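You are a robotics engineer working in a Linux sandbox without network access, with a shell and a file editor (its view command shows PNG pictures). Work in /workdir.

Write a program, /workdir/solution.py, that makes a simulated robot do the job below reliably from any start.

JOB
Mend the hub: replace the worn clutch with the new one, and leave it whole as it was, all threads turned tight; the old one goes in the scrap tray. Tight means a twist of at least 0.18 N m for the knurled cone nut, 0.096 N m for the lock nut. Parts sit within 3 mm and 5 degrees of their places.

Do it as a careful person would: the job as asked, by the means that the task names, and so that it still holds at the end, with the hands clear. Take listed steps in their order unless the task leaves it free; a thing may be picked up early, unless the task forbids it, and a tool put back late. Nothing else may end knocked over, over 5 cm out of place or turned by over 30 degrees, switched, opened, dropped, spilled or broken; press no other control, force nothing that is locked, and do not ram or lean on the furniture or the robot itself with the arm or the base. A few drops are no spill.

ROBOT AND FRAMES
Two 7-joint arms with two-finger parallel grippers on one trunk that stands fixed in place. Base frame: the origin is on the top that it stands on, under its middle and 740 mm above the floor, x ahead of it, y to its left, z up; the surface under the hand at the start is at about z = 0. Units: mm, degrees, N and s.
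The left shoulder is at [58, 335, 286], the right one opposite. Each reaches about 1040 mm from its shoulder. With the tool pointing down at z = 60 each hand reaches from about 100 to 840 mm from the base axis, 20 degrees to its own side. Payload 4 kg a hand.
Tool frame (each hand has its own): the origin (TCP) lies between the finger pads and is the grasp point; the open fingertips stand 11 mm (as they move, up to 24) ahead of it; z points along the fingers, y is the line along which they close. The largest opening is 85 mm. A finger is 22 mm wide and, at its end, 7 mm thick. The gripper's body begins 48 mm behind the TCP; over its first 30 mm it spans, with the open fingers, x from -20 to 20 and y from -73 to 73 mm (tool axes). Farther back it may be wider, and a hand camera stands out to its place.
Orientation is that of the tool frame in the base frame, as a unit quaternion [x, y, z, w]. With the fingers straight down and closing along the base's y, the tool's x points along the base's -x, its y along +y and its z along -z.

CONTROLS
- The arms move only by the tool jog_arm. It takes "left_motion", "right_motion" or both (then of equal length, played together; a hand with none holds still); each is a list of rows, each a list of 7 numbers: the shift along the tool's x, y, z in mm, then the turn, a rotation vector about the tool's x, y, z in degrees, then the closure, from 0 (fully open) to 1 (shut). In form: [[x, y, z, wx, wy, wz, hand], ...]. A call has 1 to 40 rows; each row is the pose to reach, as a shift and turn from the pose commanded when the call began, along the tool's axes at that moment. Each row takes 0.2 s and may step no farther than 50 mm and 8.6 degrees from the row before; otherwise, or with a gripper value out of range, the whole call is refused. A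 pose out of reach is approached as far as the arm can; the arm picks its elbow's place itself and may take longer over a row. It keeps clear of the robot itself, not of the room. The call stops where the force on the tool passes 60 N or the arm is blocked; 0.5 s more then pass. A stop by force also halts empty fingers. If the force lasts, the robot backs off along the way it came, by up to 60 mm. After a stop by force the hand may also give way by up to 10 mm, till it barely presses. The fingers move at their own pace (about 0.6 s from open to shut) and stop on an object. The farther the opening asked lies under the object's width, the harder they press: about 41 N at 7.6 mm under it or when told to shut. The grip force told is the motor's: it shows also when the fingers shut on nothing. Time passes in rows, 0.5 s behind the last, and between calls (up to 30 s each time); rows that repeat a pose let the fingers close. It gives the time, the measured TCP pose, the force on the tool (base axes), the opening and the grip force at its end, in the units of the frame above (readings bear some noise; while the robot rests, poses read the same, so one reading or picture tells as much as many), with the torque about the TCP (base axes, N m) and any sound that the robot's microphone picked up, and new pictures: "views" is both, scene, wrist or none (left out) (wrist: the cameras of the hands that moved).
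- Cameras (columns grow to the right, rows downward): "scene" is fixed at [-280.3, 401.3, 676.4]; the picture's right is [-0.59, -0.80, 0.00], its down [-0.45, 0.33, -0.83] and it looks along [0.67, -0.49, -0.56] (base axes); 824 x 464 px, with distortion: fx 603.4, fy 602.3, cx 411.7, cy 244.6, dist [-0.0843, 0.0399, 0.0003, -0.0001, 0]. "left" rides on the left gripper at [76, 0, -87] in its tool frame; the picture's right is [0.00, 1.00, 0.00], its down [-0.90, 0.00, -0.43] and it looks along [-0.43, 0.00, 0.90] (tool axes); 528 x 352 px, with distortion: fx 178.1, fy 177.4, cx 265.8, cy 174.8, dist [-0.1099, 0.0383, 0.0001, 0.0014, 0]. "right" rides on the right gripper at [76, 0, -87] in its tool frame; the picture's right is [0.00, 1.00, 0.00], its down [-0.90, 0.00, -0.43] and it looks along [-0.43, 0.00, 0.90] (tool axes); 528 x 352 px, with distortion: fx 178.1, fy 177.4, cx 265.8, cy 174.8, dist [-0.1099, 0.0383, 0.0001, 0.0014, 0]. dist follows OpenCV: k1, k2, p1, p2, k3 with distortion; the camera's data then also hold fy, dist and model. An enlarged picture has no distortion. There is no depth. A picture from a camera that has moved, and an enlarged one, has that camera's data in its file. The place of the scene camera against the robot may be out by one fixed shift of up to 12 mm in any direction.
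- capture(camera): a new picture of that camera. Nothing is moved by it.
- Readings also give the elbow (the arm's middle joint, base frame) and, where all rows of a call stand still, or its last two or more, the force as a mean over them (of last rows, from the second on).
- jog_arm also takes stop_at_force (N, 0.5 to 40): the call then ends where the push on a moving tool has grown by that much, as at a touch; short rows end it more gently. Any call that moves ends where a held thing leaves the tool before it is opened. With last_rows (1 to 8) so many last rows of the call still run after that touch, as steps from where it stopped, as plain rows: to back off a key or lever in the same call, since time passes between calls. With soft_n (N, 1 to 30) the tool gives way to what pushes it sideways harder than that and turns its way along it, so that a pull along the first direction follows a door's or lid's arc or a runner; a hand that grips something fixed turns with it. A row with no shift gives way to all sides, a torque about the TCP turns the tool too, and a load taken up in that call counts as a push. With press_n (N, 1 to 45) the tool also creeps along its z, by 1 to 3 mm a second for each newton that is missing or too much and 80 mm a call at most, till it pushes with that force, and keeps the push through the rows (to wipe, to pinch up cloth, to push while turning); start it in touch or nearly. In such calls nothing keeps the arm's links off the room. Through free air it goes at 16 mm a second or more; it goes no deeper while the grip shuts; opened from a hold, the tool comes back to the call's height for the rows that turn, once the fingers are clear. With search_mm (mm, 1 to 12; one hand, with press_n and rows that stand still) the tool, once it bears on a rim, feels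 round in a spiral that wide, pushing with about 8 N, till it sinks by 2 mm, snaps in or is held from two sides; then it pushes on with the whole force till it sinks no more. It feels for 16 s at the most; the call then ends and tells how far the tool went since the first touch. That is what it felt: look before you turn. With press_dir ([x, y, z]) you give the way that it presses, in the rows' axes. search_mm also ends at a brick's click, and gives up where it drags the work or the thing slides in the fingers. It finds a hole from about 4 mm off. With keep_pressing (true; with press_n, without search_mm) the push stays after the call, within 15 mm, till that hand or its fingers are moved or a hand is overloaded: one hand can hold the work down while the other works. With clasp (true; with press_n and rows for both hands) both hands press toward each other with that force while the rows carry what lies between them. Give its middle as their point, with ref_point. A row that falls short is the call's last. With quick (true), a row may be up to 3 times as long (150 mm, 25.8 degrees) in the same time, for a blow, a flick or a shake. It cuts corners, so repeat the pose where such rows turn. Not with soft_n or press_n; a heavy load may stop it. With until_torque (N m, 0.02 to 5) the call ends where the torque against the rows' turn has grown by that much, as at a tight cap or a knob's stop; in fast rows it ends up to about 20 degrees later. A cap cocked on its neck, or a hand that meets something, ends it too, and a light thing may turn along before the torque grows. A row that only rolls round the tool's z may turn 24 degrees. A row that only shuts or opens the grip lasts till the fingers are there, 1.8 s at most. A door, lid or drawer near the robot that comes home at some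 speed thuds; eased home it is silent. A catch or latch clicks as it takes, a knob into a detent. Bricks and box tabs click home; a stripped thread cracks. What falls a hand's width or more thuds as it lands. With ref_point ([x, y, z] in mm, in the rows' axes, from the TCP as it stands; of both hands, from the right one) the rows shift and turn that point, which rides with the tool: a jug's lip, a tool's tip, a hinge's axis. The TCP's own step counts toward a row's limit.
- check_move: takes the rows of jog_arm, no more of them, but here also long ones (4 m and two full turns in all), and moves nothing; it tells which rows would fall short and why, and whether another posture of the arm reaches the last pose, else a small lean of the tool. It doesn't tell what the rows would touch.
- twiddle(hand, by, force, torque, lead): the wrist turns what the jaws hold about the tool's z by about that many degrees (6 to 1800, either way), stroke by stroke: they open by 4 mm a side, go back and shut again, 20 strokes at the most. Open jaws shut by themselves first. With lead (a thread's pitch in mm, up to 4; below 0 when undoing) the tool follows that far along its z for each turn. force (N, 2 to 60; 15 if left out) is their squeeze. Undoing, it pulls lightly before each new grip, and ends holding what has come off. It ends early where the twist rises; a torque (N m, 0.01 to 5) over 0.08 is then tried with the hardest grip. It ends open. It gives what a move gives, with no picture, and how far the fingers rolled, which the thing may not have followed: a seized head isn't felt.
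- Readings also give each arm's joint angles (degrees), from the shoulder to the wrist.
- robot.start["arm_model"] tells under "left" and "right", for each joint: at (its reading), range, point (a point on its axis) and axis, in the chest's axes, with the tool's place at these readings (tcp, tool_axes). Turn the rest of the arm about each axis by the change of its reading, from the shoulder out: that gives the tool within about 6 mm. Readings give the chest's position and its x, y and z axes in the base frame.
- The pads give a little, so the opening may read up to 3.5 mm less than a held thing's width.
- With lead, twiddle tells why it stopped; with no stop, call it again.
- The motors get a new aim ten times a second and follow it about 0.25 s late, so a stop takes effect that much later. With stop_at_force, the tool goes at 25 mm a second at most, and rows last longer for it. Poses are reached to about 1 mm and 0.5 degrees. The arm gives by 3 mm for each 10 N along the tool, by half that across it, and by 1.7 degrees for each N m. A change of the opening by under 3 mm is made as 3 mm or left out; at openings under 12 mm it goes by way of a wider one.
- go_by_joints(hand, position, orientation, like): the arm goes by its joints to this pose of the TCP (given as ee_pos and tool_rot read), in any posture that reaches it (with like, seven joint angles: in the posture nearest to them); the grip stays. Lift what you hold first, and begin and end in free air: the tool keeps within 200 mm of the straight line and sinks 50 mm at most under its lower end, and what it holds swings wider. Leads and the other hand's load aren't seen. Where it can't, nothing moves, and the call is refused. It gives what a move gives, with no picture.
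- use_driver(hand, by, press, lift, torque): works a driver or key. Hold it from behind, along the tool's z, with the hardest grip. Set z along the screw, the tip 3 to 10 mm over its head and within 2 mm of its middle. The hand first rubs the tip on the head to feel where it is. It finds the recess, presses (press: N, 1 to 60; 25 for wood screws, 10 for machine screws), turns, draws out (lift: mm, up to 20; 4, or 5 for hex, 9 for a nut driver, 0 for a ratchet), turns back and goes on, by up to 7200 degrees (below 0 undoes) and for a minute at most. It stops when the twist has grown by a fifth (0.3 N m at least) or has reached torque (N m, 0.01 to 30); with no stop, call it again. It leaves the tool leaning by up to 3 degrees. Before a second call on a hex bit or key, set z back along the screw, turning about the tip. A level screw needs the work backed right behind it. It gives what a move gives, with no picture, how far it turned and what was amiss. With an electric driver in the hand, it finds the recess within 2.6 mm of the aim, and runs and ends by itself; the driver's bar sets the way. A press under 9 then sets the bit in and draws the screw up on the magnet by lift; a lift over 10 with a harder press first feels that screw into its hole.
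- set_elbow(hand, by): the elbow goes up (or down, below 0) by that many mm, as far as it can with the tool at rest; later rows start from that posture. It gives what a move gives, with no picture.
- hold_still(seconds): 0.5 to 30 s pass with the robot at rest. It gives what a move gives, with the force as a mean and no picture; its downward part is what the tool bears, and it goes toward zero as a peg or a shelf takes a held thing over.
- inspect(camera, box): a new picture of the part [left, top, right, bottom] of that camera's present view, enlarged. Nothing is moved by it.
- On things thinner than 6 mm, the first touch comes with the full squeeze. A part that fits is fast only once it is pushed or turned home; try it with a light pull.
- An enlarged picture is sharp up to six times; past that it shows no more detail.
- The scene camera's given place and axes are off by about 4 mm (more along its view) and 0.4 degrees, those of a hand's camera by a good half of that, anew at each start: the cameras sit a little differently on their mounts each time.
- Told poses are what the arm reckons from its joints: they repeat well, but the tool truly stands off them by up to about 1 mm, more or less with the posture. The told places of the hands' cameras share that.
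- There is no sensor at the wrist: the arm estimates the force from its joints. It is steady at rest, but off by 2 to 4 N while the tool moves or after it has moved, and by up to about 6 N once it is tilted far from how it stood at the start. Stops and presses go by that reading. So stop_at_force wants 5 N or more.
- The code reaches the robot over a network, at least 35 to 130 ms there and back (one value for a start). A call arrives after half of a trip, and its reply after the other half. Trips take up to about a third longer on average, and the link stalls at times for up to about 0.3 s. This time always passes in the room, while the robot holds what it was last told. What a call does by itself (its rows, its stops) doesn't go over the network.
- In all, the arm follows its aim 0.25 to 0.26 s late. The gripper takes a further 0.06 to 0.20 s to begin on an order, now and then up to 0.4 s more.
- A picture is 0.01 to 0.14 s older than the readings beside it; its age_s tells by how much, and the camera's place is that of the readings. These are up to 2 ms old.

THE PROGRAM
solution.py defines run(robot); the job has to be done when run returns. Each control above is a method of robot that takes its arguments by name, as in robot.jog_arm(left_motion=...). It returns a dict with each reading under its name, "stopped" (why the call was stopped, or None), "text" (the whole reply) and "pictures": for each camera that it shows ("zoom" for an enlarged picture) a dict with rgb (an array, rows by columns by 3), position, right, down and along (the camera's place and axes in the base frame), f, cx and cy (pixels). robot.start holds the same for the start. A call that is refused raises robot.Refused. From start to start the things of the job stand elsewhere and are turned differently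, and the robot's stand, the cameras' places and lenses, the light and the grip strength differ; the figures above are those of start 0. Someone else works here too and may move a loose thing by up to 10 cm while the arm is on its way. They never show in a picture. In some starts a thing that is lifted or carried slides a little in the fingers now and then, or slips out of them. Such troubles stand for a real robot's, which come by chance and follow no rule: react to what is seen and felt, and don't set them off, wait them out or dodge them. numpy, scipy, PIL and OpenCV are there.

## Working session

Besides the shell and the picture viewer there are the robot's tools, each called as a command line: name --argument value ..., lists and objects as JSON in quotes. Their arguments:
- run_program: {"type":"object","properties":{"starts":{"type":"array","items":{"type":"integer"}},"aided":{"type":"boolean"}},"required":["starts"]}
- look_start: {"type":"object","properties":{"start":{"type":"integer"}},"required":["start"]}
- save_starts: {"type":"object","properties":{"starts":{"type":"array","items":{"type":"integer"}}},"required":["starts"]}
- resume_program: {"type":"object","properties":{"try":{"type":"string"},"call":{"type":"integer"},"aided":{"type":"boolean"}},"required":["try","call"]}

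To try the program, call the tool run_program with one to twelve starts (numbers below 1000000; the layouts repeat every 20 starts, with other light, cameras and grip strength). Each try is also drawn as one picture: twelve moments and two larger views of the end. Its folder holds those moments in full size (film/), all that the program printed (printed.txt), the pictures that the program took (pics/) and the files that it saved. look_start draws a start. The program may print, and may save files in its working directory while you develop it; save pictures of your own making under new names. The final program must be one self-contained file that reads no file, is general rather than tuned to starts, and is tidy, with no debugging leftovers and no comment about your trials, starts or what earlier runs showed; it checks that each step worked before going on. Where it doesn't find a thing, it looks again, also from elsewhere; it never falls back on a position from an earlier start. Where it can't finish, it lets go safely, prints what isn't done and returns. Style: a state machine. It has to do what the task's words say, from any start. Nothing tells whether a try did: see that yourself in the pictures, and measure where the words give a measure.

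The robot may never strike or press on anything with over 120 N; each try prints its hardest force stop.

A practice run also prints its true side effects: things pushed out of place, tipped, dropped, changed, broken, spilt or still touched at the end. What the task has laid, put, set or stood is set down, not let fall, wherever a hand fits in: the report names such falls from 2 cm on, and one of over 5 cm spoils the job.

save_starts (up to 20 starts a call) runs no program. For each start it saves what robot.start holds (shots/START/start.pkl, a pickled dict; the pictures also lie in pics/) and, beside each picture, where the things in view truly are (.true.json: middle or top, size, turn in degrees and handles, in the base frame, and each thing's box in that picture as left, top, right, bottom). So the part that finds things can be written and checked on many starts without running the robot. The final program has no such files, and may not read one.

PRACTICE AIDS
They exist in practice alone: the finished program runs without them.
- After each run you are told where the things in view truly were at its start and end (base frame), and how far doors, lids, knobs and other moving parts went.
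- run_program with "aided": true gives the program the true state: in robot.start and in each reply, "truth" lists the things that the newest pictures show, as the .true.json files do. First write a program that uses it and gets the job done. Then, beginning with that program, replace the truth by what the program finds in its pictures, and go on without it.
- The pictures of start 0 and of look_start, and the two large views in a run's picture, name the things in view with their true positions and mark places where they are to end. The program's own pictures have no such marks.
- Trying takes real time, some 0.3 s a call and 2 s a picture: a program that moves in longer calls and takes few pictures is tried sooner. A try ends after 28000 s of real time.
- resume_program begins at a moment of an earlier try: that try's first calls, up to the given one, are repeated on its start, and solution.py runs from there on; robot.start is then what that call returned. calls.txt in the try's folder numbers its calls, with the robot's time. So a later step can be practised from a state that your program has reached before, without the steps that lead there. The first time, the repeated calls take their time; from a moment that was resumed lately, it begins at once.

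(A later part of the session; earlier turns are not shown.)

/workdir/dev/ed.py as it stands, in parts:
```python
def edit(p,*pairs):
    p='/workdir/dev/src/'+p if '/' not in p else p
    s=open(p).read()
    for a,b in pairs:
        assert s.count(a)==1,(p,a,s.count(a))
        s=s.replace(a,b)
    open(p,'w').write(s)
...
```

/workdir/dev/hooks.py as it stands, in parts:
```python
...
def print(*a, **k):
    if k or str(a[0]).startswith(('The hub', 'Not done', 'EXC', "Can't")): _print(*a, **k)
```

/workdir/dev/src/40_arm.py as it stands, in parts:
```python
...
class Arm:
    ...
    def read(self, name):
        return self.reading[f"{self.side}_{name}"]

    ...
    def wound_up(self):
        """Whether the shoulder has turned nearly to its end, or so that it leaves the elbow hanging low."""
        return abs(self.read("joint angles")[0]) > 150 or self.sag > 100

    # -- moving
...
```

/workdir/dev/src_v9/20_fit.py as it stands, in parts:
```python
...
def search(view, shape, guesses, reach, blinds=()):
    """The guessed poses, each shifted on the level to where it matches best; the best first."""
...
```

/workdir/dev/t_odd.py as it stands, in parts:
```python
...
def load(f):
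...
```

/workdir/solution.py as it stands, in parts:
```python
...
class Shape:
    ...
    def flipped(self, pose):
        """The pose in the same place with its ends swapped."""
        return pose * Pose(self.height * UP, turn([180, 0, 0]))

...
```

```bash
cd /workdir && grep -n -B32 "^  #232 " runs/049_start236/log.txt | grep -v SEE | sed -E 's/ F=\[[^]]*\]//; s/ g=[0-9]+ tz=\S+//' | cut -c1-190; echo; grep -A14 "STATE pick_up" runs/049_start256/log.txt | head -30 | grep -v SEE | sed -E 's/ F=\[[^]]*\]//; s/ g=[0-9]+ tz=\S+//' | cut -c1-190; python3 - <<'P'
import re,glob
c=0
for f in sorted(glob.glob('/workdir/runs/0*_start*/log.txt')):
    if not re.search(r'runs/(026|028|031|036|037|048|049)',f): continue
    seen=[]
    for l in open(f):
        if l.startswith('STATE'): st=l.split()[1]+':'+l.split('held=')[1].strip()
        m=re.search(r'q3567=\[(.*?)\]',l)
        if m and int(m[1].split(',')[2])<0 and st not in seen: seen.append(st)
    if seen: print(f[14:27],seen)
P
```

```text
202-   APPROACH n=24 got=0
203-   TRAY True [ 367.5 -232.5    0. ] 
204-  #201 jog8 t=410 p=[ 367.8 -232.3  229.3] yaw=120 ln=12.0 w=31.5 q12=[-8, 11] q3567=[-17, -9, 62, 116] ez=699 
205-  #202 jog5 t=412 p=[ 367.3 -232.4   82.8] yaw=120 ln=12.0 w=31.5 q12=[-6, 28] q3567=[-17, -6, 33, 116] ez=658 
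206-   APPROACH n=20 got=0
208-  #205 jog10 t=416 p=[ 367.7 -232.9   38.8] yaw=120 ln=12.0 w=31.5 q12=[-5, 35] q3567=[-16, -5, 25, 116] ez=632 stopped in row 10 : TOUCH 
209-  #206 jog1 t=417 p=[ 367.7 -232.9   38.8] yaw=120 ln=12.0 w=49.5 q12=[-5, 35] q3567=[-16, -5, 25, 116] ez=631 
210-  #207 jog3 t=418 p=[ 367.6 -232.3   94.2] yaw=120 ln=11.9 w=49.5 q12=[-7, 27] q3567=[-18, -6, 35, 115] ez=663 
213-STATE pick_up #209 t=420 stack=0 held=None
214-  #211 jog13 t=423 p=[ 365.9 -179.3   93.9] yaw=25 ln=23.3 w=49.5 q12=[-14, 31] q3567=[-54, -71, -28, 69] ez=651 
215-  #212 jog13 t=427 p=[ 363.7 -125.6   93.5] yaw=-70 ln=34.9 w=49.5 q12=[26, 52] q3567=[-49, -124, -83, 6] ez=551 
216-  #213 set0 t=428 p=[ 363.9 -125.7   93.8] yaw=-70 ln=34.7 w=49.5 q12=[39, 43] q3567=[-27, -134, -71, 17] ez=594 
217-  #214 jog1 t=429 p=[ 363.5 -125.7   83.1] yaw=-70 ln=34.8 w=49.5 q12=[40, 44] q3567=[-25, -134, -69, 16] ez=589 
218-   APPROACH n=13 got=0
221-  #217 jog6 t=433 p=[ 364.2 -125.9   52.7] yaw=-70 ln=34.7 w=49.5 q12=[41, 48] q3567=[-24, -132, -66, 14] ez=570 
222-  #218 jog1 t=434 p=[ 364.2 -125.7   53. ] yaw=-70 ln=34.7 w=49.5 q12=[41, 48] q3567=[-24, -132, -66, 14] ez=570 
223-  #220 jog6 t=436 p=[ 364.5 -125.4   28. ] yaw=-70 ln=34.8 w=49.5 q12=[42, 51] q3567=[-23, -130, -64, 11] ez=553 
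224-  #222 jog1 t=439 p=[ 364.6 -125.3   28.2] yaw=-70 ln=34.7 w=32.7 q12=[41, 51] q3567=[-23, -130, -64, 11] ez=553 
225-  #223 jog5 t=441 p=[ 364.5 -125.8   53.9] yaw=-70 ln=34.7 w=32.7 q12=[41, 48] q3567=[-24, -132, -66, 14] ez=571 
226-STATE put_on #223 t=441 stack=0 held=new clutch
227-  #224 check : row 6, 7, 8 (row 6: joint 6, 7 at its end (1 is at the shoulder); short by 5.0 mm and 4.0 degrees; an
228-  #225 check : row 6, 7, 8 (row 6: joint 6, 7 at its end (1 is at the shoulder); short by 17.0 mm and 13.0 degrees; 
229-  #226 check : row 6, 7, 8 (row 6: joint 6, 7 at its end (1 is at the shoulder); short by 30.0 mm and 25.0 degrees; 
230-  #228 jog5 t=443 p=[ 364.5 -126.   196. ] yaw=-70 ln=34.7 w=32.7 q12=[37, 33] q3567=[-29, -141, -82, 28] ez=642 
231-  #229 jog12 t=446 p=[288.8 -16.4 196.2] yaw=25 ln=34.7 w=32.7 q12=[31, 14] q3567=[-49, -106, -39, 66] ez=696 
232-  #230 jog12 t=450 p=[213.8  93.4 196.1] yaw=120 ln=34.7 w=32.7 q12=[5, 80] q3567=[-112, -106, -71, 175] ez=362 
233-  #231 set0 t=451 p=[214.2  92.6 196.1] yaw=120 ln=34.5 w=32.7 q12=[5, 80] q3567=[-112, -106, -71, 175] ez=363 
234:  #232 jog5 t=452 p=[212.5  92.5 355.6] yaw=120 ln=4.9 w=32.7 q12=[32, 62] q3567=[-120, -115, -117, 175] ez=491 

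STATE pick_up #210 t=407 stack=0 held=None
  #211 jog6 t=409 p=[ 366.8 -229.6  320.4] yaw=120 ln=-0.0 w=49.8 q12=[-43, 9] q3567=[-69, 9, 76, 92] ez=702 
  #212 go_0 t=419 p=[ 362.2 -126.5  319.7] yaw=-60 ln=0.1 w=49.8 q12=[32, 8] q3567=[-2, 0, 77, -94] ez=702 
  #214 jog5 t=421 p=[ 362.7 -126.1  320. ] yaw=-60 ln=35.2 w=49.8 q12=[54, 18] q3567=[-7, 32, 89, -127] ez=687 
  #215 jog6 t=423 p=[ 362.  -126.4   82.8] yaw=-60 ln=35.2 w=49.8 q12=[57, 39] q3567=[-2, 40, 55, -150] ez=611 
   APPROACH n=12 got=0
  #218 jog6 t=426 p=[ 362.5 -125.9   52.8] yaw=-60 ln=35.2 w=49.8 q12=[58, 43] q3567=[-1, 41, 52, -153] ez=592 
  #219 jog1 t=427 p=[ 362.6 -125.8   53.1] yaw=-60 ln=35.0 w=49.8 q12=[58, 43] q3567=[-1, 41, 52, -153] ez=593 
  #221 jog5 t=429 p=[ 362.9 -126.3   28.1] yaw=-60 ln=35.1 w=49.8 q12=[59, 47] q3567=[0, 42, 48, -155] ez=575 
  #223 jog1 t=432 p=[ 362.9 -126.2   28.6] yaw=-60 ln=35.0 w=32.7 q12=[59, 46] q3567=[0, 42, 48, -155] ez=576 
  #224 jog6 t=433 p=[ 362.6 -125.9   53.9] yaw=-60 ln=35.0 w=32.7 q12=[58, 43] q3567=[-1, 41, 51, -153] ez=593 
STATE put_on #224 t=433 stack=0 held=new clutch
  #226 jog5 t=435 p=[ 362.3 -125.5  196.6] yaw=-60 ln=35.0 w=32.7 q12=[57, 26] q3567=[-3, 33, 70, -138] ez=663 
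--
STATE pick_up #239 t=459 stack=1 held=None
  #240 jog1 t=460 p=[213.3  94.6 202.4] yaw=130 ln=34.9 w=62.7 q12=[20, 28] q3567=[-38, -26, 42, 96] ez=658 
  #241 jog5 t=462 p=[213.7  95.1 319.9] yaw=130 ln=0.1 w=62.7 q12=[53, 22] q3567=[-25, 9, 81, 52] ez=678 
  #242 go_0 t=465 p=[320.1 140.2 318.8] yaw=60 ln=-0.2 w=62.7 q12=[59, 32] q3567=[-3, 2, 88, -2] ez=642 
  #244 jog4 t=466 p=[319.3 140.2 142. ] yaw=60 ln=-0.1 w=62.7 q12=[60, 39] q3567=[-2, 1, 60, -2] ez=611 
   APPROACH n=13 got=0
  #247 jog7 t=470 p=[319.5 140.4 111.1] yaw=60 ln=-0.1 w=62.7 q12=[60, 42] q3567=[-2, 1, 55, -2] ez=600 
  #248 jog1 t=471 p=[319.5 140.4 111.6] yaw=60 ln=-0.1 w=62.7 q12=[60, 42] q3567=[-2, 1, 55, -2] ez=600 
  #250 jog6 t=473 p=[319.4 140.2  86.7] yaw=60 ln=-0.1 w=62.7 q12=[60, 44] q3567=[-2, 2, 52, -2] ez=590 
  #252 jog1 t=476 p=[319.6 140.1  87. ] yaw=60 ln=-0.1 w=44.8 q12=[60, 44] q3567=[-2, 2, 52, -2] ez=590 
  #253 jog6 t=477 p=[319.5 140.4 113. ] yaw=60 ln=-0.1 w=44.8 q12=[60, 42] q3567=[-2, 2, 56, -2] ez=601 
STATE put_on #253 t=477 stack=1 held=shell
026_start100/ ['pick_up:None', 'recover:None']
026_start101/ ['pick_up:None']
026_start116/ ['pick_up:None', 'put_on:new clutch']
028_start105/ ['pick_up:None']
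028_start106/ ['pick_up:None']
028_start128/ ['pick_up:None', 'put_on:new clutch']
036_start152/ ['pick_up:None']
036_start156/ ['pick_up:None', 'put_on:new clutch']
037_start175/ ['pick_up:None']
037_start178/ ['put_on:new clutch', 'pick_up:None']
048_start229/ ['put_on:new clutch']
048_start231/ ['put_on:new clutch', 'pick_up:None']
049_start236/ ['pick_up:None', 'put_on:new clutch']
049_start245/ ['pick_up:None', 'set_down:shell']
049_start247/ ['pick_up:None']
```

```bash
cd /workdir && python3 - <<'P'
import sys; sys.path.insert(0,'dev')
from ed import edit
edit('40_arm.py',('''        """Whether the shoulder has turned nearly to its end, or so that it leaves the elbow hanging low."""
        return abs(self.read("joint angles")[0]) > 150 or self.sag > 100
''','''        """Whether the shoulder is nearly at its end, the elbow hangs low, or the empty hand's wrist has flipped."""
        joints = self.read("joint angles")
        return abs(joints[0]) > 150 or self.sag > 100 or (joints[5] < 0 and not self.loaded)
'''))
P
dev/build.sh && python3 dev/lint.py && cp solution.py dev/solution_v10.py && awk 'length>120' solution.py | wc -l && grep -nE "open\(|pickle|_log|truth" solution.py | head
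```

```text
1938 solution.py
lint done 1938 lines
0
```

run_program --starts '[270,271,272,273,274,275,276,277,278,279]'

```text
start 270: the program ran to its end; ended at 754 s after 402 calls; force stops 0; side effects: none; picture: runs/050_start270/film.png
truly, at the start (base frame, mm): clutch middle [292.0, 28.0, 12.0], turned -37.0 degrees; hub shell middle [210.0, 0.0, 74.0], turned -90.0 degrees; sprocket driver middle [210.0, 0.0, 112.0], turned -90.0 degrees; knurled cone nut middle [210.0, 0.0, 134.0], turned -90.0 degrees; lock nut middle [210.0, 0.0, 145.0], turned -90.0 degrees; scrap tray top [334.0, -187.0, 4.0], turned 108.0 degrees; hub leaflet middle [475.0, 141.0, 133.0], turned -89.0 degrees; game leaflet middle [776.0, -100.0, 133.0], turned 90.0 degrees; scrap tray middle [334.0, -187.0, 14.0], turned 108.0 degrees
truly, at the end (base frame, mm): clutch middle [210.0, 0.0, 79.0], turned -17.0 degrees; hub shell middle [211.0, 0.0, 74.0], turned -89.0 degrees; sprocket driver middle [210.0, -1.0, 112.0], turned -90.0 degrees; knurled cone nut middle [210.0, 0.0, 134.0], turned 172.0 degrees; lock nut middle [210.0, 0.0, 145.0], turned 150.0 degrees; worn clutch middle [330.0, -186.0, 16.0], turned -90.0 degrees; scrap tray top [334.0, -187.0, 4.0], turned 108.0 degrees; scrap tray middle [334.0, -187.0, 14.0], turned 108.0 degrees
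The hub is mended and the worn clutch is in the scrap tray.

start 271: the program ran to its end; ended at 1317 s after 708 calls; force stops 0; side effects: none; picture: runs/050_start271/film.png
truly, at the start (base frame, mm): clutch middle [166.0, -62.0, 12.0], turned -140.0 degrees; hub shell middle [160.0, 100.0, 74.0], turned -90.0 degrees; sprocket driver middle [160.0, 100.0, 112.0], turned -90.0 degrees; knurled cone nut middle [160.0, 100.0, 134.0], turned -90.0 degrees; lock nut middle [160.0, 100.0, 145.0], turned -90.0 degrees; scrap tray top [201.0, -252.0, 4.0], turned -81.0 degrees; hub leaflet middle [438.0, 129.0, 133.0], turned -99.0 degrees; scrap tray middle [201.0, -252.0, 14.0], turned -81.0 degrees; game leaflet middle [726.0, 0.0, 133.0], turned 90.0 degrees
truly, at the end (base frame, mm): clutch middle [161.0, 100.0, 79.0], turned -146.0 degrees; hub shell middle [160.0, 101.0, 74.0], turned -144.0 degrees; sprocket driver middle [161.0, 101.0, 112.0], turned -90.0 degrees; knurled cone nut middle [160.0, 100.0, 134.0], turned 45.0 degrees; lock nut middle [160.0, 100.0, 145.0], turned 150.0 degrees; worn clutch middle [199.0, -249.0, 16.0], turned 45.0 degrees; scrap tray top [201.0, -252.0, 4.0], turned -81.0 degrees; scrap tray middle [201.0, -252.0, 14.0], turned -81.0 degrees; pump valve middle [250.0, -575.0, 36.0], turned -90.0 degrees; shampoo button middle [186.0, -560.0, 18.0], turned -90.0 degrees; pump valve middle [250.0, -630.0, 36.0], turned -90.0 degrees; pump holder middle [250.0, -630.0, 22.0], turned 0.0 degrees
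set_down: the part has left the fingers
retake: the cone nut isn't on the hub
put_on: the part has left the fingers
retake: the shell isn't on the hub
put_on: the part has left the fingers
put_on: the part has left the fingers
The hub is mended and the worn clutch is in the scrap tray.

start 272: the program ran to its end; ended at 1141 s after 637 calls; force stops 0; side effects: none; picture: runs/050_start272/film.png
truly, at the start (base frame, mm): clutch middle [299.0, 56.0, 12.0], turned 139.0 degrees; hub shell middle [210.0, 50.0, 74.0], turned -90.0 degrees; sprocket driver middle [210.0, 50.0, 112.0], turned -90.0 degrees; knurled cone nut middle [210.0, 50.0, 134.0], turned -90.0 degrees; lock nut middle [210.0, 50.0, 145.0], turned -90.0 degrees; scrap tray top [322.0, -371.0, 4.0], turned -54.0 degrees; hub leaflet middle [490.0, 29.0, 133.0], turned -104.0 degrees; scrap tray middle [322.0, -371.0, 14.0], turned -54.0 degrees
truly, at the end (base frame, mm): clutch middle [210.0, 50.0, 79.0], turned 140.0 degrees; hub shell middle [210.0, 51.0, 74.0], turned -89.0 degrees; sprocket driver middle [210.0, 51.0, 112.0], turned -91.0 degrees; knurled cone nut middle [210.0, 50.0, 134.0], turned 110.0 degrees; lock nut middle [210.0, 50.0, 145.0], turned 129.0 degrees; worn clutch middle [321.0, -371.0, 16.0], turned -124.0 degrees; scrap tray top [322.0, -371.0, 4.0], turned -54.0 degrees; scrap tray middle [322.0, -371.0, 14.0], turned -54.0 degrees; pump valve middle [300.0, -625.0, 36.0], turned -90.0 degrees; shampoo button middle [236.0, -610.0, 18.0], turned -90.0 degrees; pump valve middle [300.0, -680.0, 36.0], turned -90.0 degrees; pump holder middle [300.0, -680.0, 22.0], turned 0.0 degrees; body wash button middle [236.0, -690.0, 18.0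], turned -90.0 degrees; dispenser leaflet middle [519.0, -670.0, 133.0], turned -90.0 degrees; locking bar middle [186.0, -690.0, 9.0], turned -90.0 degrees
set_down: the part has left the fingers
pick_up: the right arm stopped short: no room
set_down: the part has left the fingers
put_on: the lock nut slides past its thread, so it is upside down
The hub is mended and the worn clutch is in the scrap tray.

start 273: the program ran to its end; ended at 776 s after 421 calls; force stops 0; side effects: none; picture: runs/050_start273/film.png
truly, at the start (base frame, mm): clutch middle [160.0, 36.0, 12.0], turned -157.0 degrees; hub shell middle [450.0, 90.0, 74.0], turned 180.0 degrees; sprocket driver middle [450.0, 90.0, 112.0], turned 180.0 degrees; knurled cone nut middle [450.0, 90.0, 134.0], turned 180.0 degrees; lock nut middle [450.0, 90.0, 145.0], turned 180.0 degrees; scrap tray top [295.0, 216.0, 4.0], turned -15.0 degrees; hub leaflet middle [543.0, -152.0, 133.0], turned -171.0 degrees; scrap tray middle [295.0, 216.0, 14.0], turned -15.0 degrees
truly, at the end (base frame, mm): clutch middle [451.0, 90.0, 79.0], turned 162.0 degrees; hub shell middle [450.0, 91.0, 74.0], turned 180.0 degrees; sprocket driver middle [450.0, 91.0, 112.0], turned 179.0 degrees; knurled cone nut middle [450.0, 90.0, 134.0], turned 23.0 degrees; lock nut middle [450.0, 90.0, 145.0], turned 69.0 degrees; worn clutch middle [293.0, 218.0, 16.0], turned -173.0 degrees; scrap tray top [295.0, 217.0, 4.0], turned -15.0 degrees; scrap tray middle [295.0, 217.0, 14.0], turned -15.0 degrees
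The hub is mended and the worn clutch is in the scrap tray.

start 274: the program ran to its end; ended at 791 s after 409 calls; force stops 0; side effects: none; picture: runs/050_start274/film.png
truly, at the start (base frame, mm): clutch middle [203.0, -168.0, 12.0], turned 0.0 degrees; hub shell middle [210.0, 50.0, 74.0], turned -90.0 degrees; sprocket driver middle [210.0, 50.0, 112.0], turned -90.0 degrees; knurled cone nut middle [210.0, 50.0, 134.0], turned -90.0 degrees; lock nut middle [210.0, 50.0, 145.0], turned -90.0 degrees; scrap tray top [450.0, -242.0, 4.0], turned -80.0 degrees; scrap tray middle [450.0, -242.0, 14.0], turned -80.0 degrees; hub leaflet middle [430.0, 201.0, 133.0], turned -91.0 degrees
truly, at the end (base frame, mm): clutch middle [210.0, 50.0, 79.0], turned -31.0 degrees; hub shell middle [210.0, 50.0, 74.0], turned -91.0 degrees; sprocket driver middle [211.0, 50.0, 112.0], turned -97.0 degrees; knurled cone nut middle [210.0, 50.0, 134.0], turned -160.0 degrees; lock nut middle [210.0, 50.0, 145.0], turned 150.0 degrees; worn clutch middle [449.0, -244.0, 16.0], turned -149.0 degrees; scrap tray top [450.0, -243.0, 4.0], turned -80.0 degrees; scrap tray middle [450.0, -243.0, 14.0], turned -80.0 degrees
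put_on: the right arm stopped short: no room
The hub is mended and the worn clutch is in the scrap tray.

start 275: the program ran to its end; ended at 1123 s after 598 calls; force stops 0; side effects: none; picture: runs/050_start275/film.png
truly, at the start (base frame, mm): clutch middle [235.0, -133.0, 12.0], turned 54.0 degrees; hub shell middle [210.0, 0.0, 74.0], turned -90.0 degrees; sprocket driver middle [210.0, 0.0, 112.0], turned -90.0 degrees; knurled cone nut middle [210.0, 0.0, 134.0], turned -90.0 degrees; lock nut middle [210.0, 0.0, 145.0], turned -90.0 degrees; scrap tray top [387.0, -244.0, 4.0], turned -63.0 degrees; hub leaflet middle [415.0, 75.0, 133.0], turned -99.0 degrees; scrap tray middle [387.0, -244.0, 14.0], turned -63.0 degrees
truly, at the end (base frame, mm): clutch middle [210.0, 0.0, 79.0], turned 52.0 degrees; hub shell middle [210.0, 1.0, 74.0], turned 171.0 degrees; sprocket driver middle [210.0, 1.0, 112.0], turned -90.0 degrees; knurled cone nut middle [210.0, 0.0, 134.0], turned -159.0 degrees; lock nut middle [210.0, 0.0, 145.0], turned -80.0 degrees; worn clutch middle [385.0, -244.0, 16.0], turned 119.0 degrees; scrap tray top [387.0, -244.0, 4.0], turned -63.0 degrees; scrap tray middle [387.0, -244.0, 14.0], turned -63.0 degrees; hub leaflet middle [415.0, 75.0, 133.0], turned -99.0 degrees
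set_down: the part has left the fingers
put_on: the part has left the fingers
pick_up: the part has left the fingers
pick_up: the part has left the fingers
The hub is mended and the worn clutch is in the scrap tray.

start 276: the program ran to its end; ended at 1046 s after 609 calls; force stops 0; side effects: none; picture: runs/050_start276/film.png
truly, at the start (base frame, mm): clutch middle [367.0, -132.0, 12.0], turned -48.0 degrees; hub shell middle [210.0, 100.0, 74.0], turned -90.0 degrees; sprocket driver middle [210.0, 100.0, 112.0], turned -90.0 degrees; knurled cone nut middle [210.0, 100.0, 134.0], turned -90.0 degrees; lock nut middle [210.0, 100.0, 145.0], turned -90.0 degrees; scrap tray top [368.0, -232.0, 4.0], turned -90.0 degrees; hub leaflet middle [530.0, 73.0, 133.0], turned -85.0 degrees; scrap tray middle [368.0, -232.0, 14.0], turned -90.0 degrees
truly, at the end (base frame, mm): clutch middle [211.0, 100.0, 79.0], turned 152.0 degrees; hub shell middle [210.0, 100.0, 74.0], turned -94.0 degrees; sprocket driver middle [210.0, 100.0, 112.0], turned -90.0 degrees; knurled cone nut middle [210.0, 100.0, 134.0], turned 110.0 degrees; lock nut middle [210.0, 100.0, 145.0], turned -10.0 degrees; worn clutch middle [372.0, -232.0, 16.0], turned -96.0 degrees; scrap tray top [368.0, -232.0, 4.0], turned -90.0 degrees; scrap tray middle [368.0, -232.0, 14.0], turned -90.0 degrees; pump valve middle [300.0, -575.0, 36.0], turned -90.0 degrees; shampoo button middle [236.0, -560.0, 18.0], turned -90.0 degrees; dispenser leaflet middle [519.0, -620.0, 133.0], turned -90.0 degrees
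pick_up: the fingers missed the cone nut
pick_up: the part has left the fingers
put_on: the part has left the fingers
The hub is mended and the worn clutch is in the scrap tray.

start 277: the program ran to its end; ended at 1459 s after 857 calls; force stops 0; side effects: none; picture: runs/050_start277/film.png
truly, at the start (base frame, mm): clutch middle [90.0, -49.0, 12.0], turned 13.0 degrees; hub shell middle [160.0, 100.0, 74.0], turned -90.0 degrees; sprocket driver middle [160.0, 100.0, 112.0], turned -90.0 degrees; knurled cone nut middle [160.0, 100.0, 134.0], turned -90.0 degrees; lock nut middle [160.0, 100.0, 145.0], turned -90.0 degrees; scrap tray top [290.0, -284.0, 4.0], turned -83.0 degrees; hub leaflet middle [439.0, 225.0, 133.0], turned -89.0 degrees; scrap tray middle [290.0, -284.0, 14.0], turned -83.0 degrees
truly, at the end (base frame, mm): clutch middle [160.0, 101.0, 79.0], turned 136.0 degrees; hub shell middle [160.0, 100.0, 74.0], turned -154.0 degrees; sprocket driver middle [160.0, 101.0, 112.0], turned -74.0 degrees; knurled cone nut middle [160.0, 100.0, 134.0], turned -68.0 degrees; lock nut middle [160.0, 100.0, 145.0], turned 159.0 degrees; worn clutch middle [295.0, -274.0, 16.0], turned -9.0 degrees; scrap tray top [290.0, -284.0, 4.0], turned -83.0 degrees; scrap tray middle [290.0, -284.0, 14.0], turned -83.0 degrees; pump valve middle [250.0, -575.0, 36.0], turned -90.0 degrees; shampoo button middle [186.0, -560.0, 18.0], turned -90.0 degrees; pump valve middle [250.0, -630.0, 36.0], turned -90.0 degrees; pump holder middle [250.0, -630.0, 22.0], turned 0.0 degrees; dispenser leaflet middle [469.0, -620.0, 133.0], turned -90.0 degrees; body wash button middle [186.0, -640.0, 18.0], turned -90.0 degrees
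scrap: the part has left the fingers
put_on: the part has left the fingers
put_on: the part has left the fingers
retake: the new clutch isn't on the hub
put_on: the part has left the fingers
retake: the shell isn't on the hub
set_down: the part has left the fingers
put_on: the cone nut slides past its thread, so it is upside down
The hub is mended and the worn clutch is in the scrap tray.

start 278: the program ran to its end; ended at 800 s after 443 calls; force stops 0; side effects: hub clutch on the floor; picture: runs/050_start278/film.png
truly, at the start (base frame, mm): clutch middle [119.0, 84.0, 12.0], turned -4.0 degrees; hub shell middle [210.0, 100.0, 74.0], turned -90.0 degrees; sprocket driver middle [210.0, 100.0, 112.0], turned -90.0 degrees; knurled cone nut middle [210.0, 100.0, 134.0], turned -90.0 degrees; lock nut middle [210.0, 100.0, 145.0], turned -90.0 degrees; scrap tray top [320.0, -299.0, 4.0], turned -76.0 degrees; hub leaflet middle [423.0, 297.0, 133.0], turned -89.0 degrees
truly, at the end (base frame, mm): brake sleeve middle [210.0, 100.0, 56.0], turned -90.0 degrees; clutch middle [-241.0, 51.0, -728.0], turned 18.0 degrees; hub shell middle [490.0, -228.0, 37.0], turned -149.0 degrees; sprocket driver middle [430.0, -100.0, 16.0], turned -145.0 degrees; knurled cone nut middle [260.0, -100.0, 6.0], turned 99.0 degrees; lock nut middle [330.0, -30.0, 5.0], turned 130.0 degrees; worn clutch middle [326.0, -297.0, 16.0], turned -77.0 degrees; scrap tray top [320.0, -299.0, 4.0], turned -76.0 degrees
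set_down: the part has left the fingers
retake: the part has left the fingers
pick_up: the right arm stopped short: no room
put_on: the part has left the fingers
retake: the new clutch isn't on the hub
Can't go on: the new clutch isn't in sight.
Not done: the new clutch isn't on the hub; the shell isn't on the hub; the sprocket isn't on the hub; the cone nut isn't on the hub; the lock nut isn't on the hub

start 279: the program ran to its end; ended at 803 s after 408 calls; force stops 0; side effects: none; picture: runs/050_start279/film.png
truly, at the start (base frame, mm): clutch middle [275.0, 36.0, 12.0], turned -159.0 degrees; hub shell middle [160.0, 150.0, 74.0], turned -90.0 degrees; sprocket driver middle [160.0, 150.0, 112.0], turned -90.0 degrees; knurled cone nut middle [160.0, 150.0, 134.0], turned -90.0 degrees; lock nut middle [160.0, 150.0, 145.0], turned -90.0 degrees; scrap tray top [242.0, -174.0, 4.0], turned -80.0 degrees; hub leaflet middle [426.0, 311.0, 133.0], turned -74.0 degrees; scrap tray middle [242.0, -174.0, 14.0], turned -80.0 degrees; game leaflet middle [726.0, 50.0, 133.0], turned 90.0 degrees
truly, at the end (base frame, mm): clutch middle [161.0, 149.0, 79.0], turned -149.0 degrees; hub shell middle [160.0, 150.0, 74.0], turned -89.0 degrees; sprocket driver middle [160.0, 150.0, 112.0], turned -90.0 degrees; knurled cone nut middle [160.0, 150.0, 134.0], turned 93.0 degrees; lock nut middle [160.0, 150.0, 145.0], turned 150.0 degrees; worn clutch middle [241.0, -170.0, 16.0], turned 27.0 degrees; scrap tray top [242.0, -174.0, 4.0], turned -80.0 degrees; scrap tray middle [242.0, -174.0, 14.0], turned -80.0 degrees; pump valve middle [250.0, -525.0, 36.0], turned -90.0 degrees
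The hub is mended and the worn clutch is in the scrap tray.
```

View /workdir/runs/050_start278/film.png

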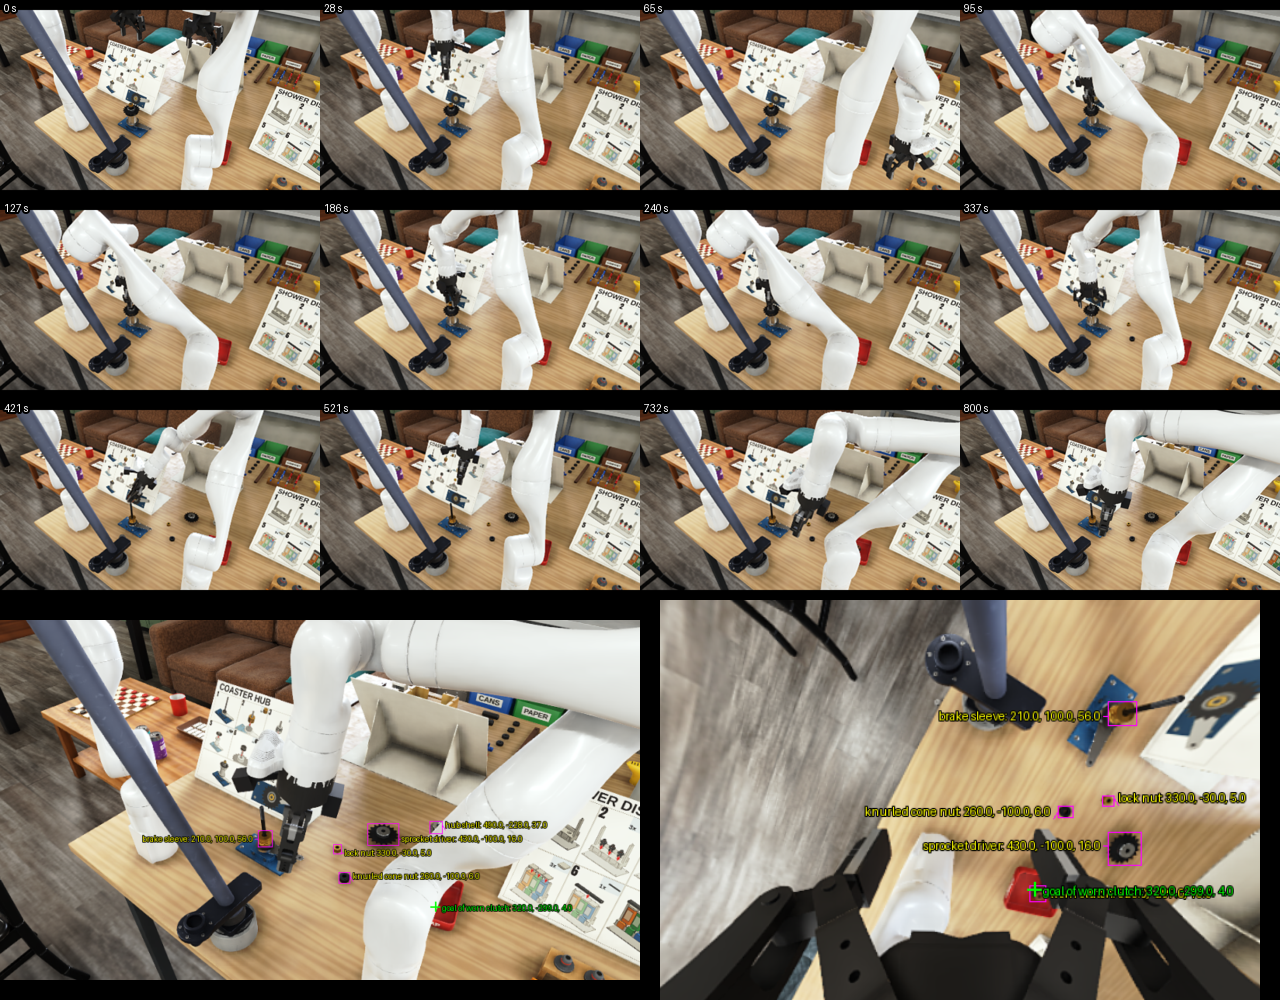

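View /workdir/runs/050_start277/film.png

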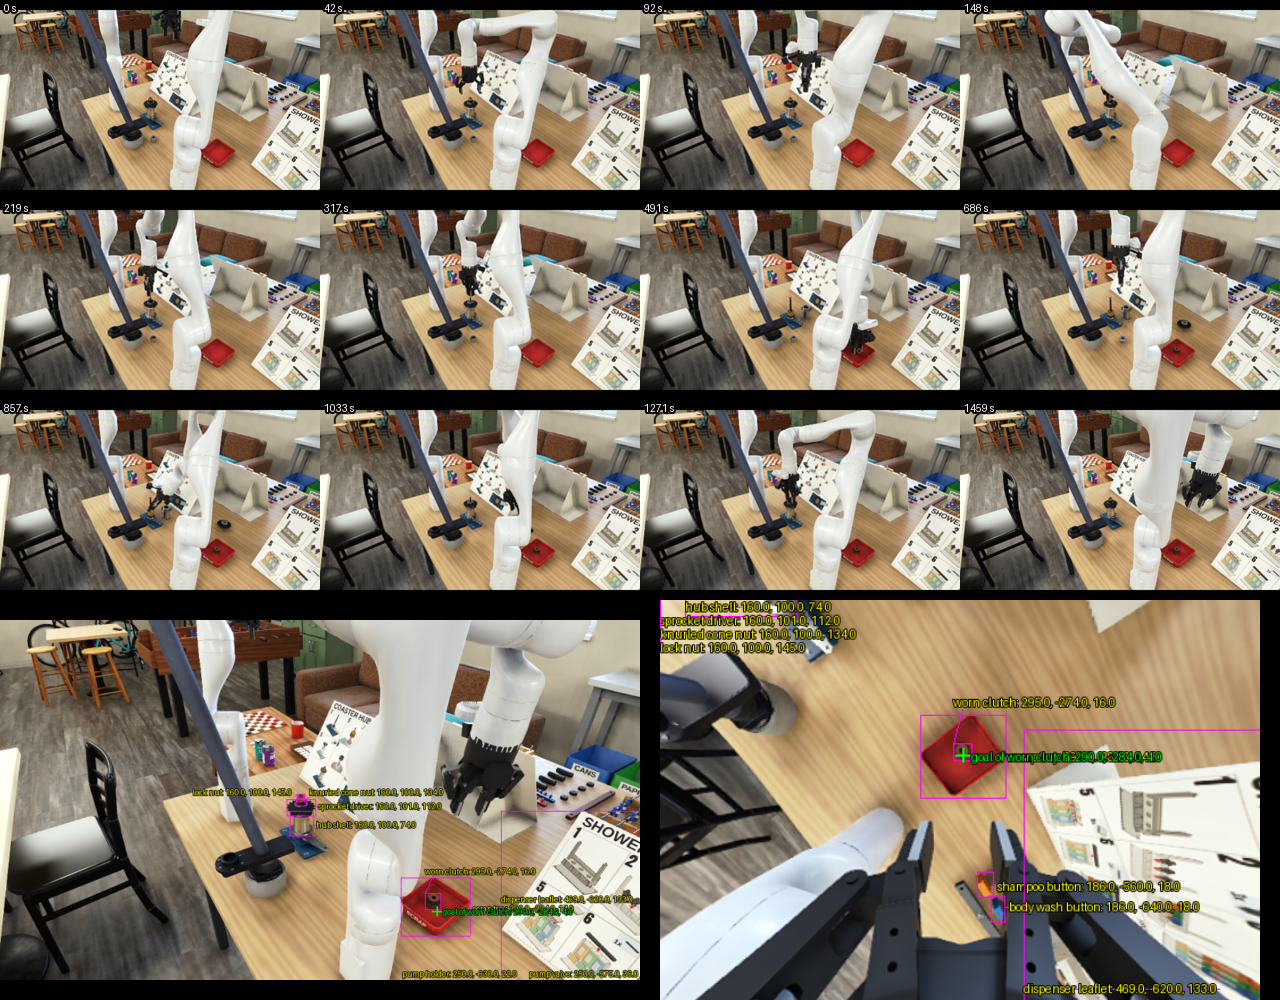

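```bash
cd /workdir && sed -n 235,345p runs/050_start278/calls.txt | awk '{printf "%s:%s:%s  ", $1,$2,$4} END {print ""}' | fold -w 200; python3 - <<'P'
import json,glob
import numpy as np
for f in sorted(glob.glob('/workdir/runs/050_start278/pics/*.json'))[-48:-18]:
    d=json.load(open(f)); print(f.split('/')[-1], np.round(d['position']).tolist(), np.round(d['along'],2).tolist())
P
```

```text
235:439.5:check_move  236:441.2:jog_arm  237:444.2:jog_arm  238:446.5:set_elbow  239:448.2:jog_arm  240:449.3:hold_still  241:449.3:inspect  242:451.1:jog_arm  243:451.9:jog_arm  244:453.0:hold_still 
 245:454.5:jog_arm  246:455.6:hold_still  247:456.8:jog_arm  248:458.3:jog_arm  249:458.8:check_move  250:460.8:jog_arm  251:461.9:jog_arm  252:463.7:jog_arm  253:464.8:hold_still  254:464.8:inspect  
255:467.2:jog_arm  256:468.6:jog_arm  257:469.7:jog_arm  258:470.8:hold_still  259:470.9:inspect  260:473.2:jog_arm  261:481.5:go_by_joints  262:483.6:go_by_joints  263:483.7:check_move  264:486.7:jog
_arm  265:487.5:jog_arm  266:488.6:hold_still  267:489.3:jog_arm  268:489.4:check_move  269:492.6:jog_arm  270:494.6:jog_arm  271:495.6:hold_still  272:495.7:inspect  273:497.5:jog_arm  274:498.3:jog_
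arm  275:499.4:hold_still  276:501.1:jog_arm  277:502.2:hold_still  278:503.2:jog_arm  279:504.7:jog_arm  280:504.9:check_move  281:506.4:jog_arm  282:507.7:jog_arm  283:508.8:hold_still  284:510.0:jo
g_arm  285:510.7:jog_arm  286:511.7:jog_arm  287:511.8:check_move  288:512.7:jog_arm  289:513.5:jog_arm  290:514.5:hold_still  291:514.6:inspect  292:515.7:hold_still  293:516.5:jog_arm  294:516.6:che
ck_move  295:517.8:jog_arm  296:519.5:jog_arm  297:520.5:hold_still  298:520.6:inspect  299:532.5:check_move  300:533.5:jog_arm  301:534.5:hold_still  302:534.6:inspect  303:548.2:jog_arm  304:548.3:c
heck_move  305:549.4:jog_arm  306:551.8:jog_arm  307:552.8:hold_still  308:552.9:capture  309:555.8:go_by_joints  310:555.8:check_move  311:557.0:jog_arm  312:558.2:jog_arm  313:559.2:hold_still  314:
559.3:capture  315:559.5:check_move  316:561.2:jog_arm  317:562.0:jog_arm  318:563.1:hold_still  319:563.1:capture  320:563.3:check_move  321:564.1:jog_arm  322:567.0:jog_arm  323:568.1:hold_still  32
4:568.3:capture  325:568.5:check_move  326:571.2:jog_arm  327:573.2:jog_arm  328:574.3:hold_still  329:574.4:inspect  330:586.2:check_move  331:587.2:jog_arm  332:588.3:hold_still  333:588.4:inspect  
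334:600.5:check_move  335:602.5:jog_arm  336:603.5:hold_still  337:603.6:inspect  338:616.2:check_move  339:617.8:jog_arm  340:620.1:jog_arm  341:621.2:hold_still  342:621.3:capture  343:621.5:check_m
ove  344:622.9:jog_arm  345:623.9:hold_still  
129_zoom.json [260.0, 42.0, 285.0] [-0.28, 0.33, -0.9]
155_zoom.json [282.0, 74.0, 292.0] [-0.4, 0.15, -0.9]
165_zoom.json [331.0, -126.0, 143.0] [-0.4, 0.15, -0.9]
170_zoom.json [331.0, -126.0, 168.0] [-0.4, 0.15, -0.9]
177_zoom.json [269.0, 148.0, 274.0] [-0.33, -0.27, -0.9]
192_zoom.json [269.0, 148.0, 274.0] [-0.33, -0.27, -0.9]
206_zoom.json [269.0, 148.0, 275.0] [-0.33, -0.27, -0.9]
217_zoom.json [507.0, -100.0, 163.0] [-0.43, -0.0, -0.9]
222_zoom.json [507.0, -100.0, 189.0] [-0.43, -0.0, -0.9]
230_zoom.json [270.0, 148.0, 257.0] [-0.33, -0.28, -0.9]
239_zoom.json [562.0, -255.0, 205.0] [-0.4, 0.15, -0.9]
245_zoom.json [562.0, -255.0, 226.0] [-0.4, 0.14, -0.9]
252_zoom.json [207.0, 104.0, 316.0] [-0.1, 0.13, -0.99]
262_right.json [323.0, -295.0, 331.0] [-0.18, -0.15, -0.97]
267_zoom.json [288.0, -254.0, 184.0] [0.15, -0.18, -0.97]
272_zoom.json [287.0, -255.0, 194.0] [0.15, -0.18, -0.97]
280_zoom.json [158.0, 148.0, 166.0] [-0.22, -0.37, -0.9]
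293_zoom.json [168.0, 209.0, 141.0] [-0.33, -0.28, -0.9]
299_zoom.json [169.0, 208.0, 166.0] [-0.33, -0.28, -0.9]
314_zoom.json [109.0, 164.0, 197.0] [-0.09, 0.14, -0.99]
333_zoom.json [208.0, 104.0, 317.0] [-0.1, 0.12, -0.99]
340_zoom.json [211.0, 100.0, 401.0] [0.12, -0.2, -0.97]
345_zoom.json [188.0, 33.0, 401.0] [0.12, -0.2, -0.97]
352_right.json [250.0, -301.0, 531.0] [0.21, -0.1, -0.97]
358_right.json [251.0, -80.0, 531.0] [0.23, -0.0, -0.97]
363_right.json [250.0, 131.0, 530.0] [0.23, 0.01, -0.97]
368_right.json [130.0, 50.0, 531.0] [-0.0, -0.23, -0.97]
373_zoom.json [410.0, -50.0, 255.0] [-0.18, -0.15, -0.97]
378_zoom.json [480.0, -80.0, 255.0] [-0.18, -0.15, -0.97]
382_zoom.json [381.0, -90.0, 255.0] [-0.12, -0.2, -0.97]
```

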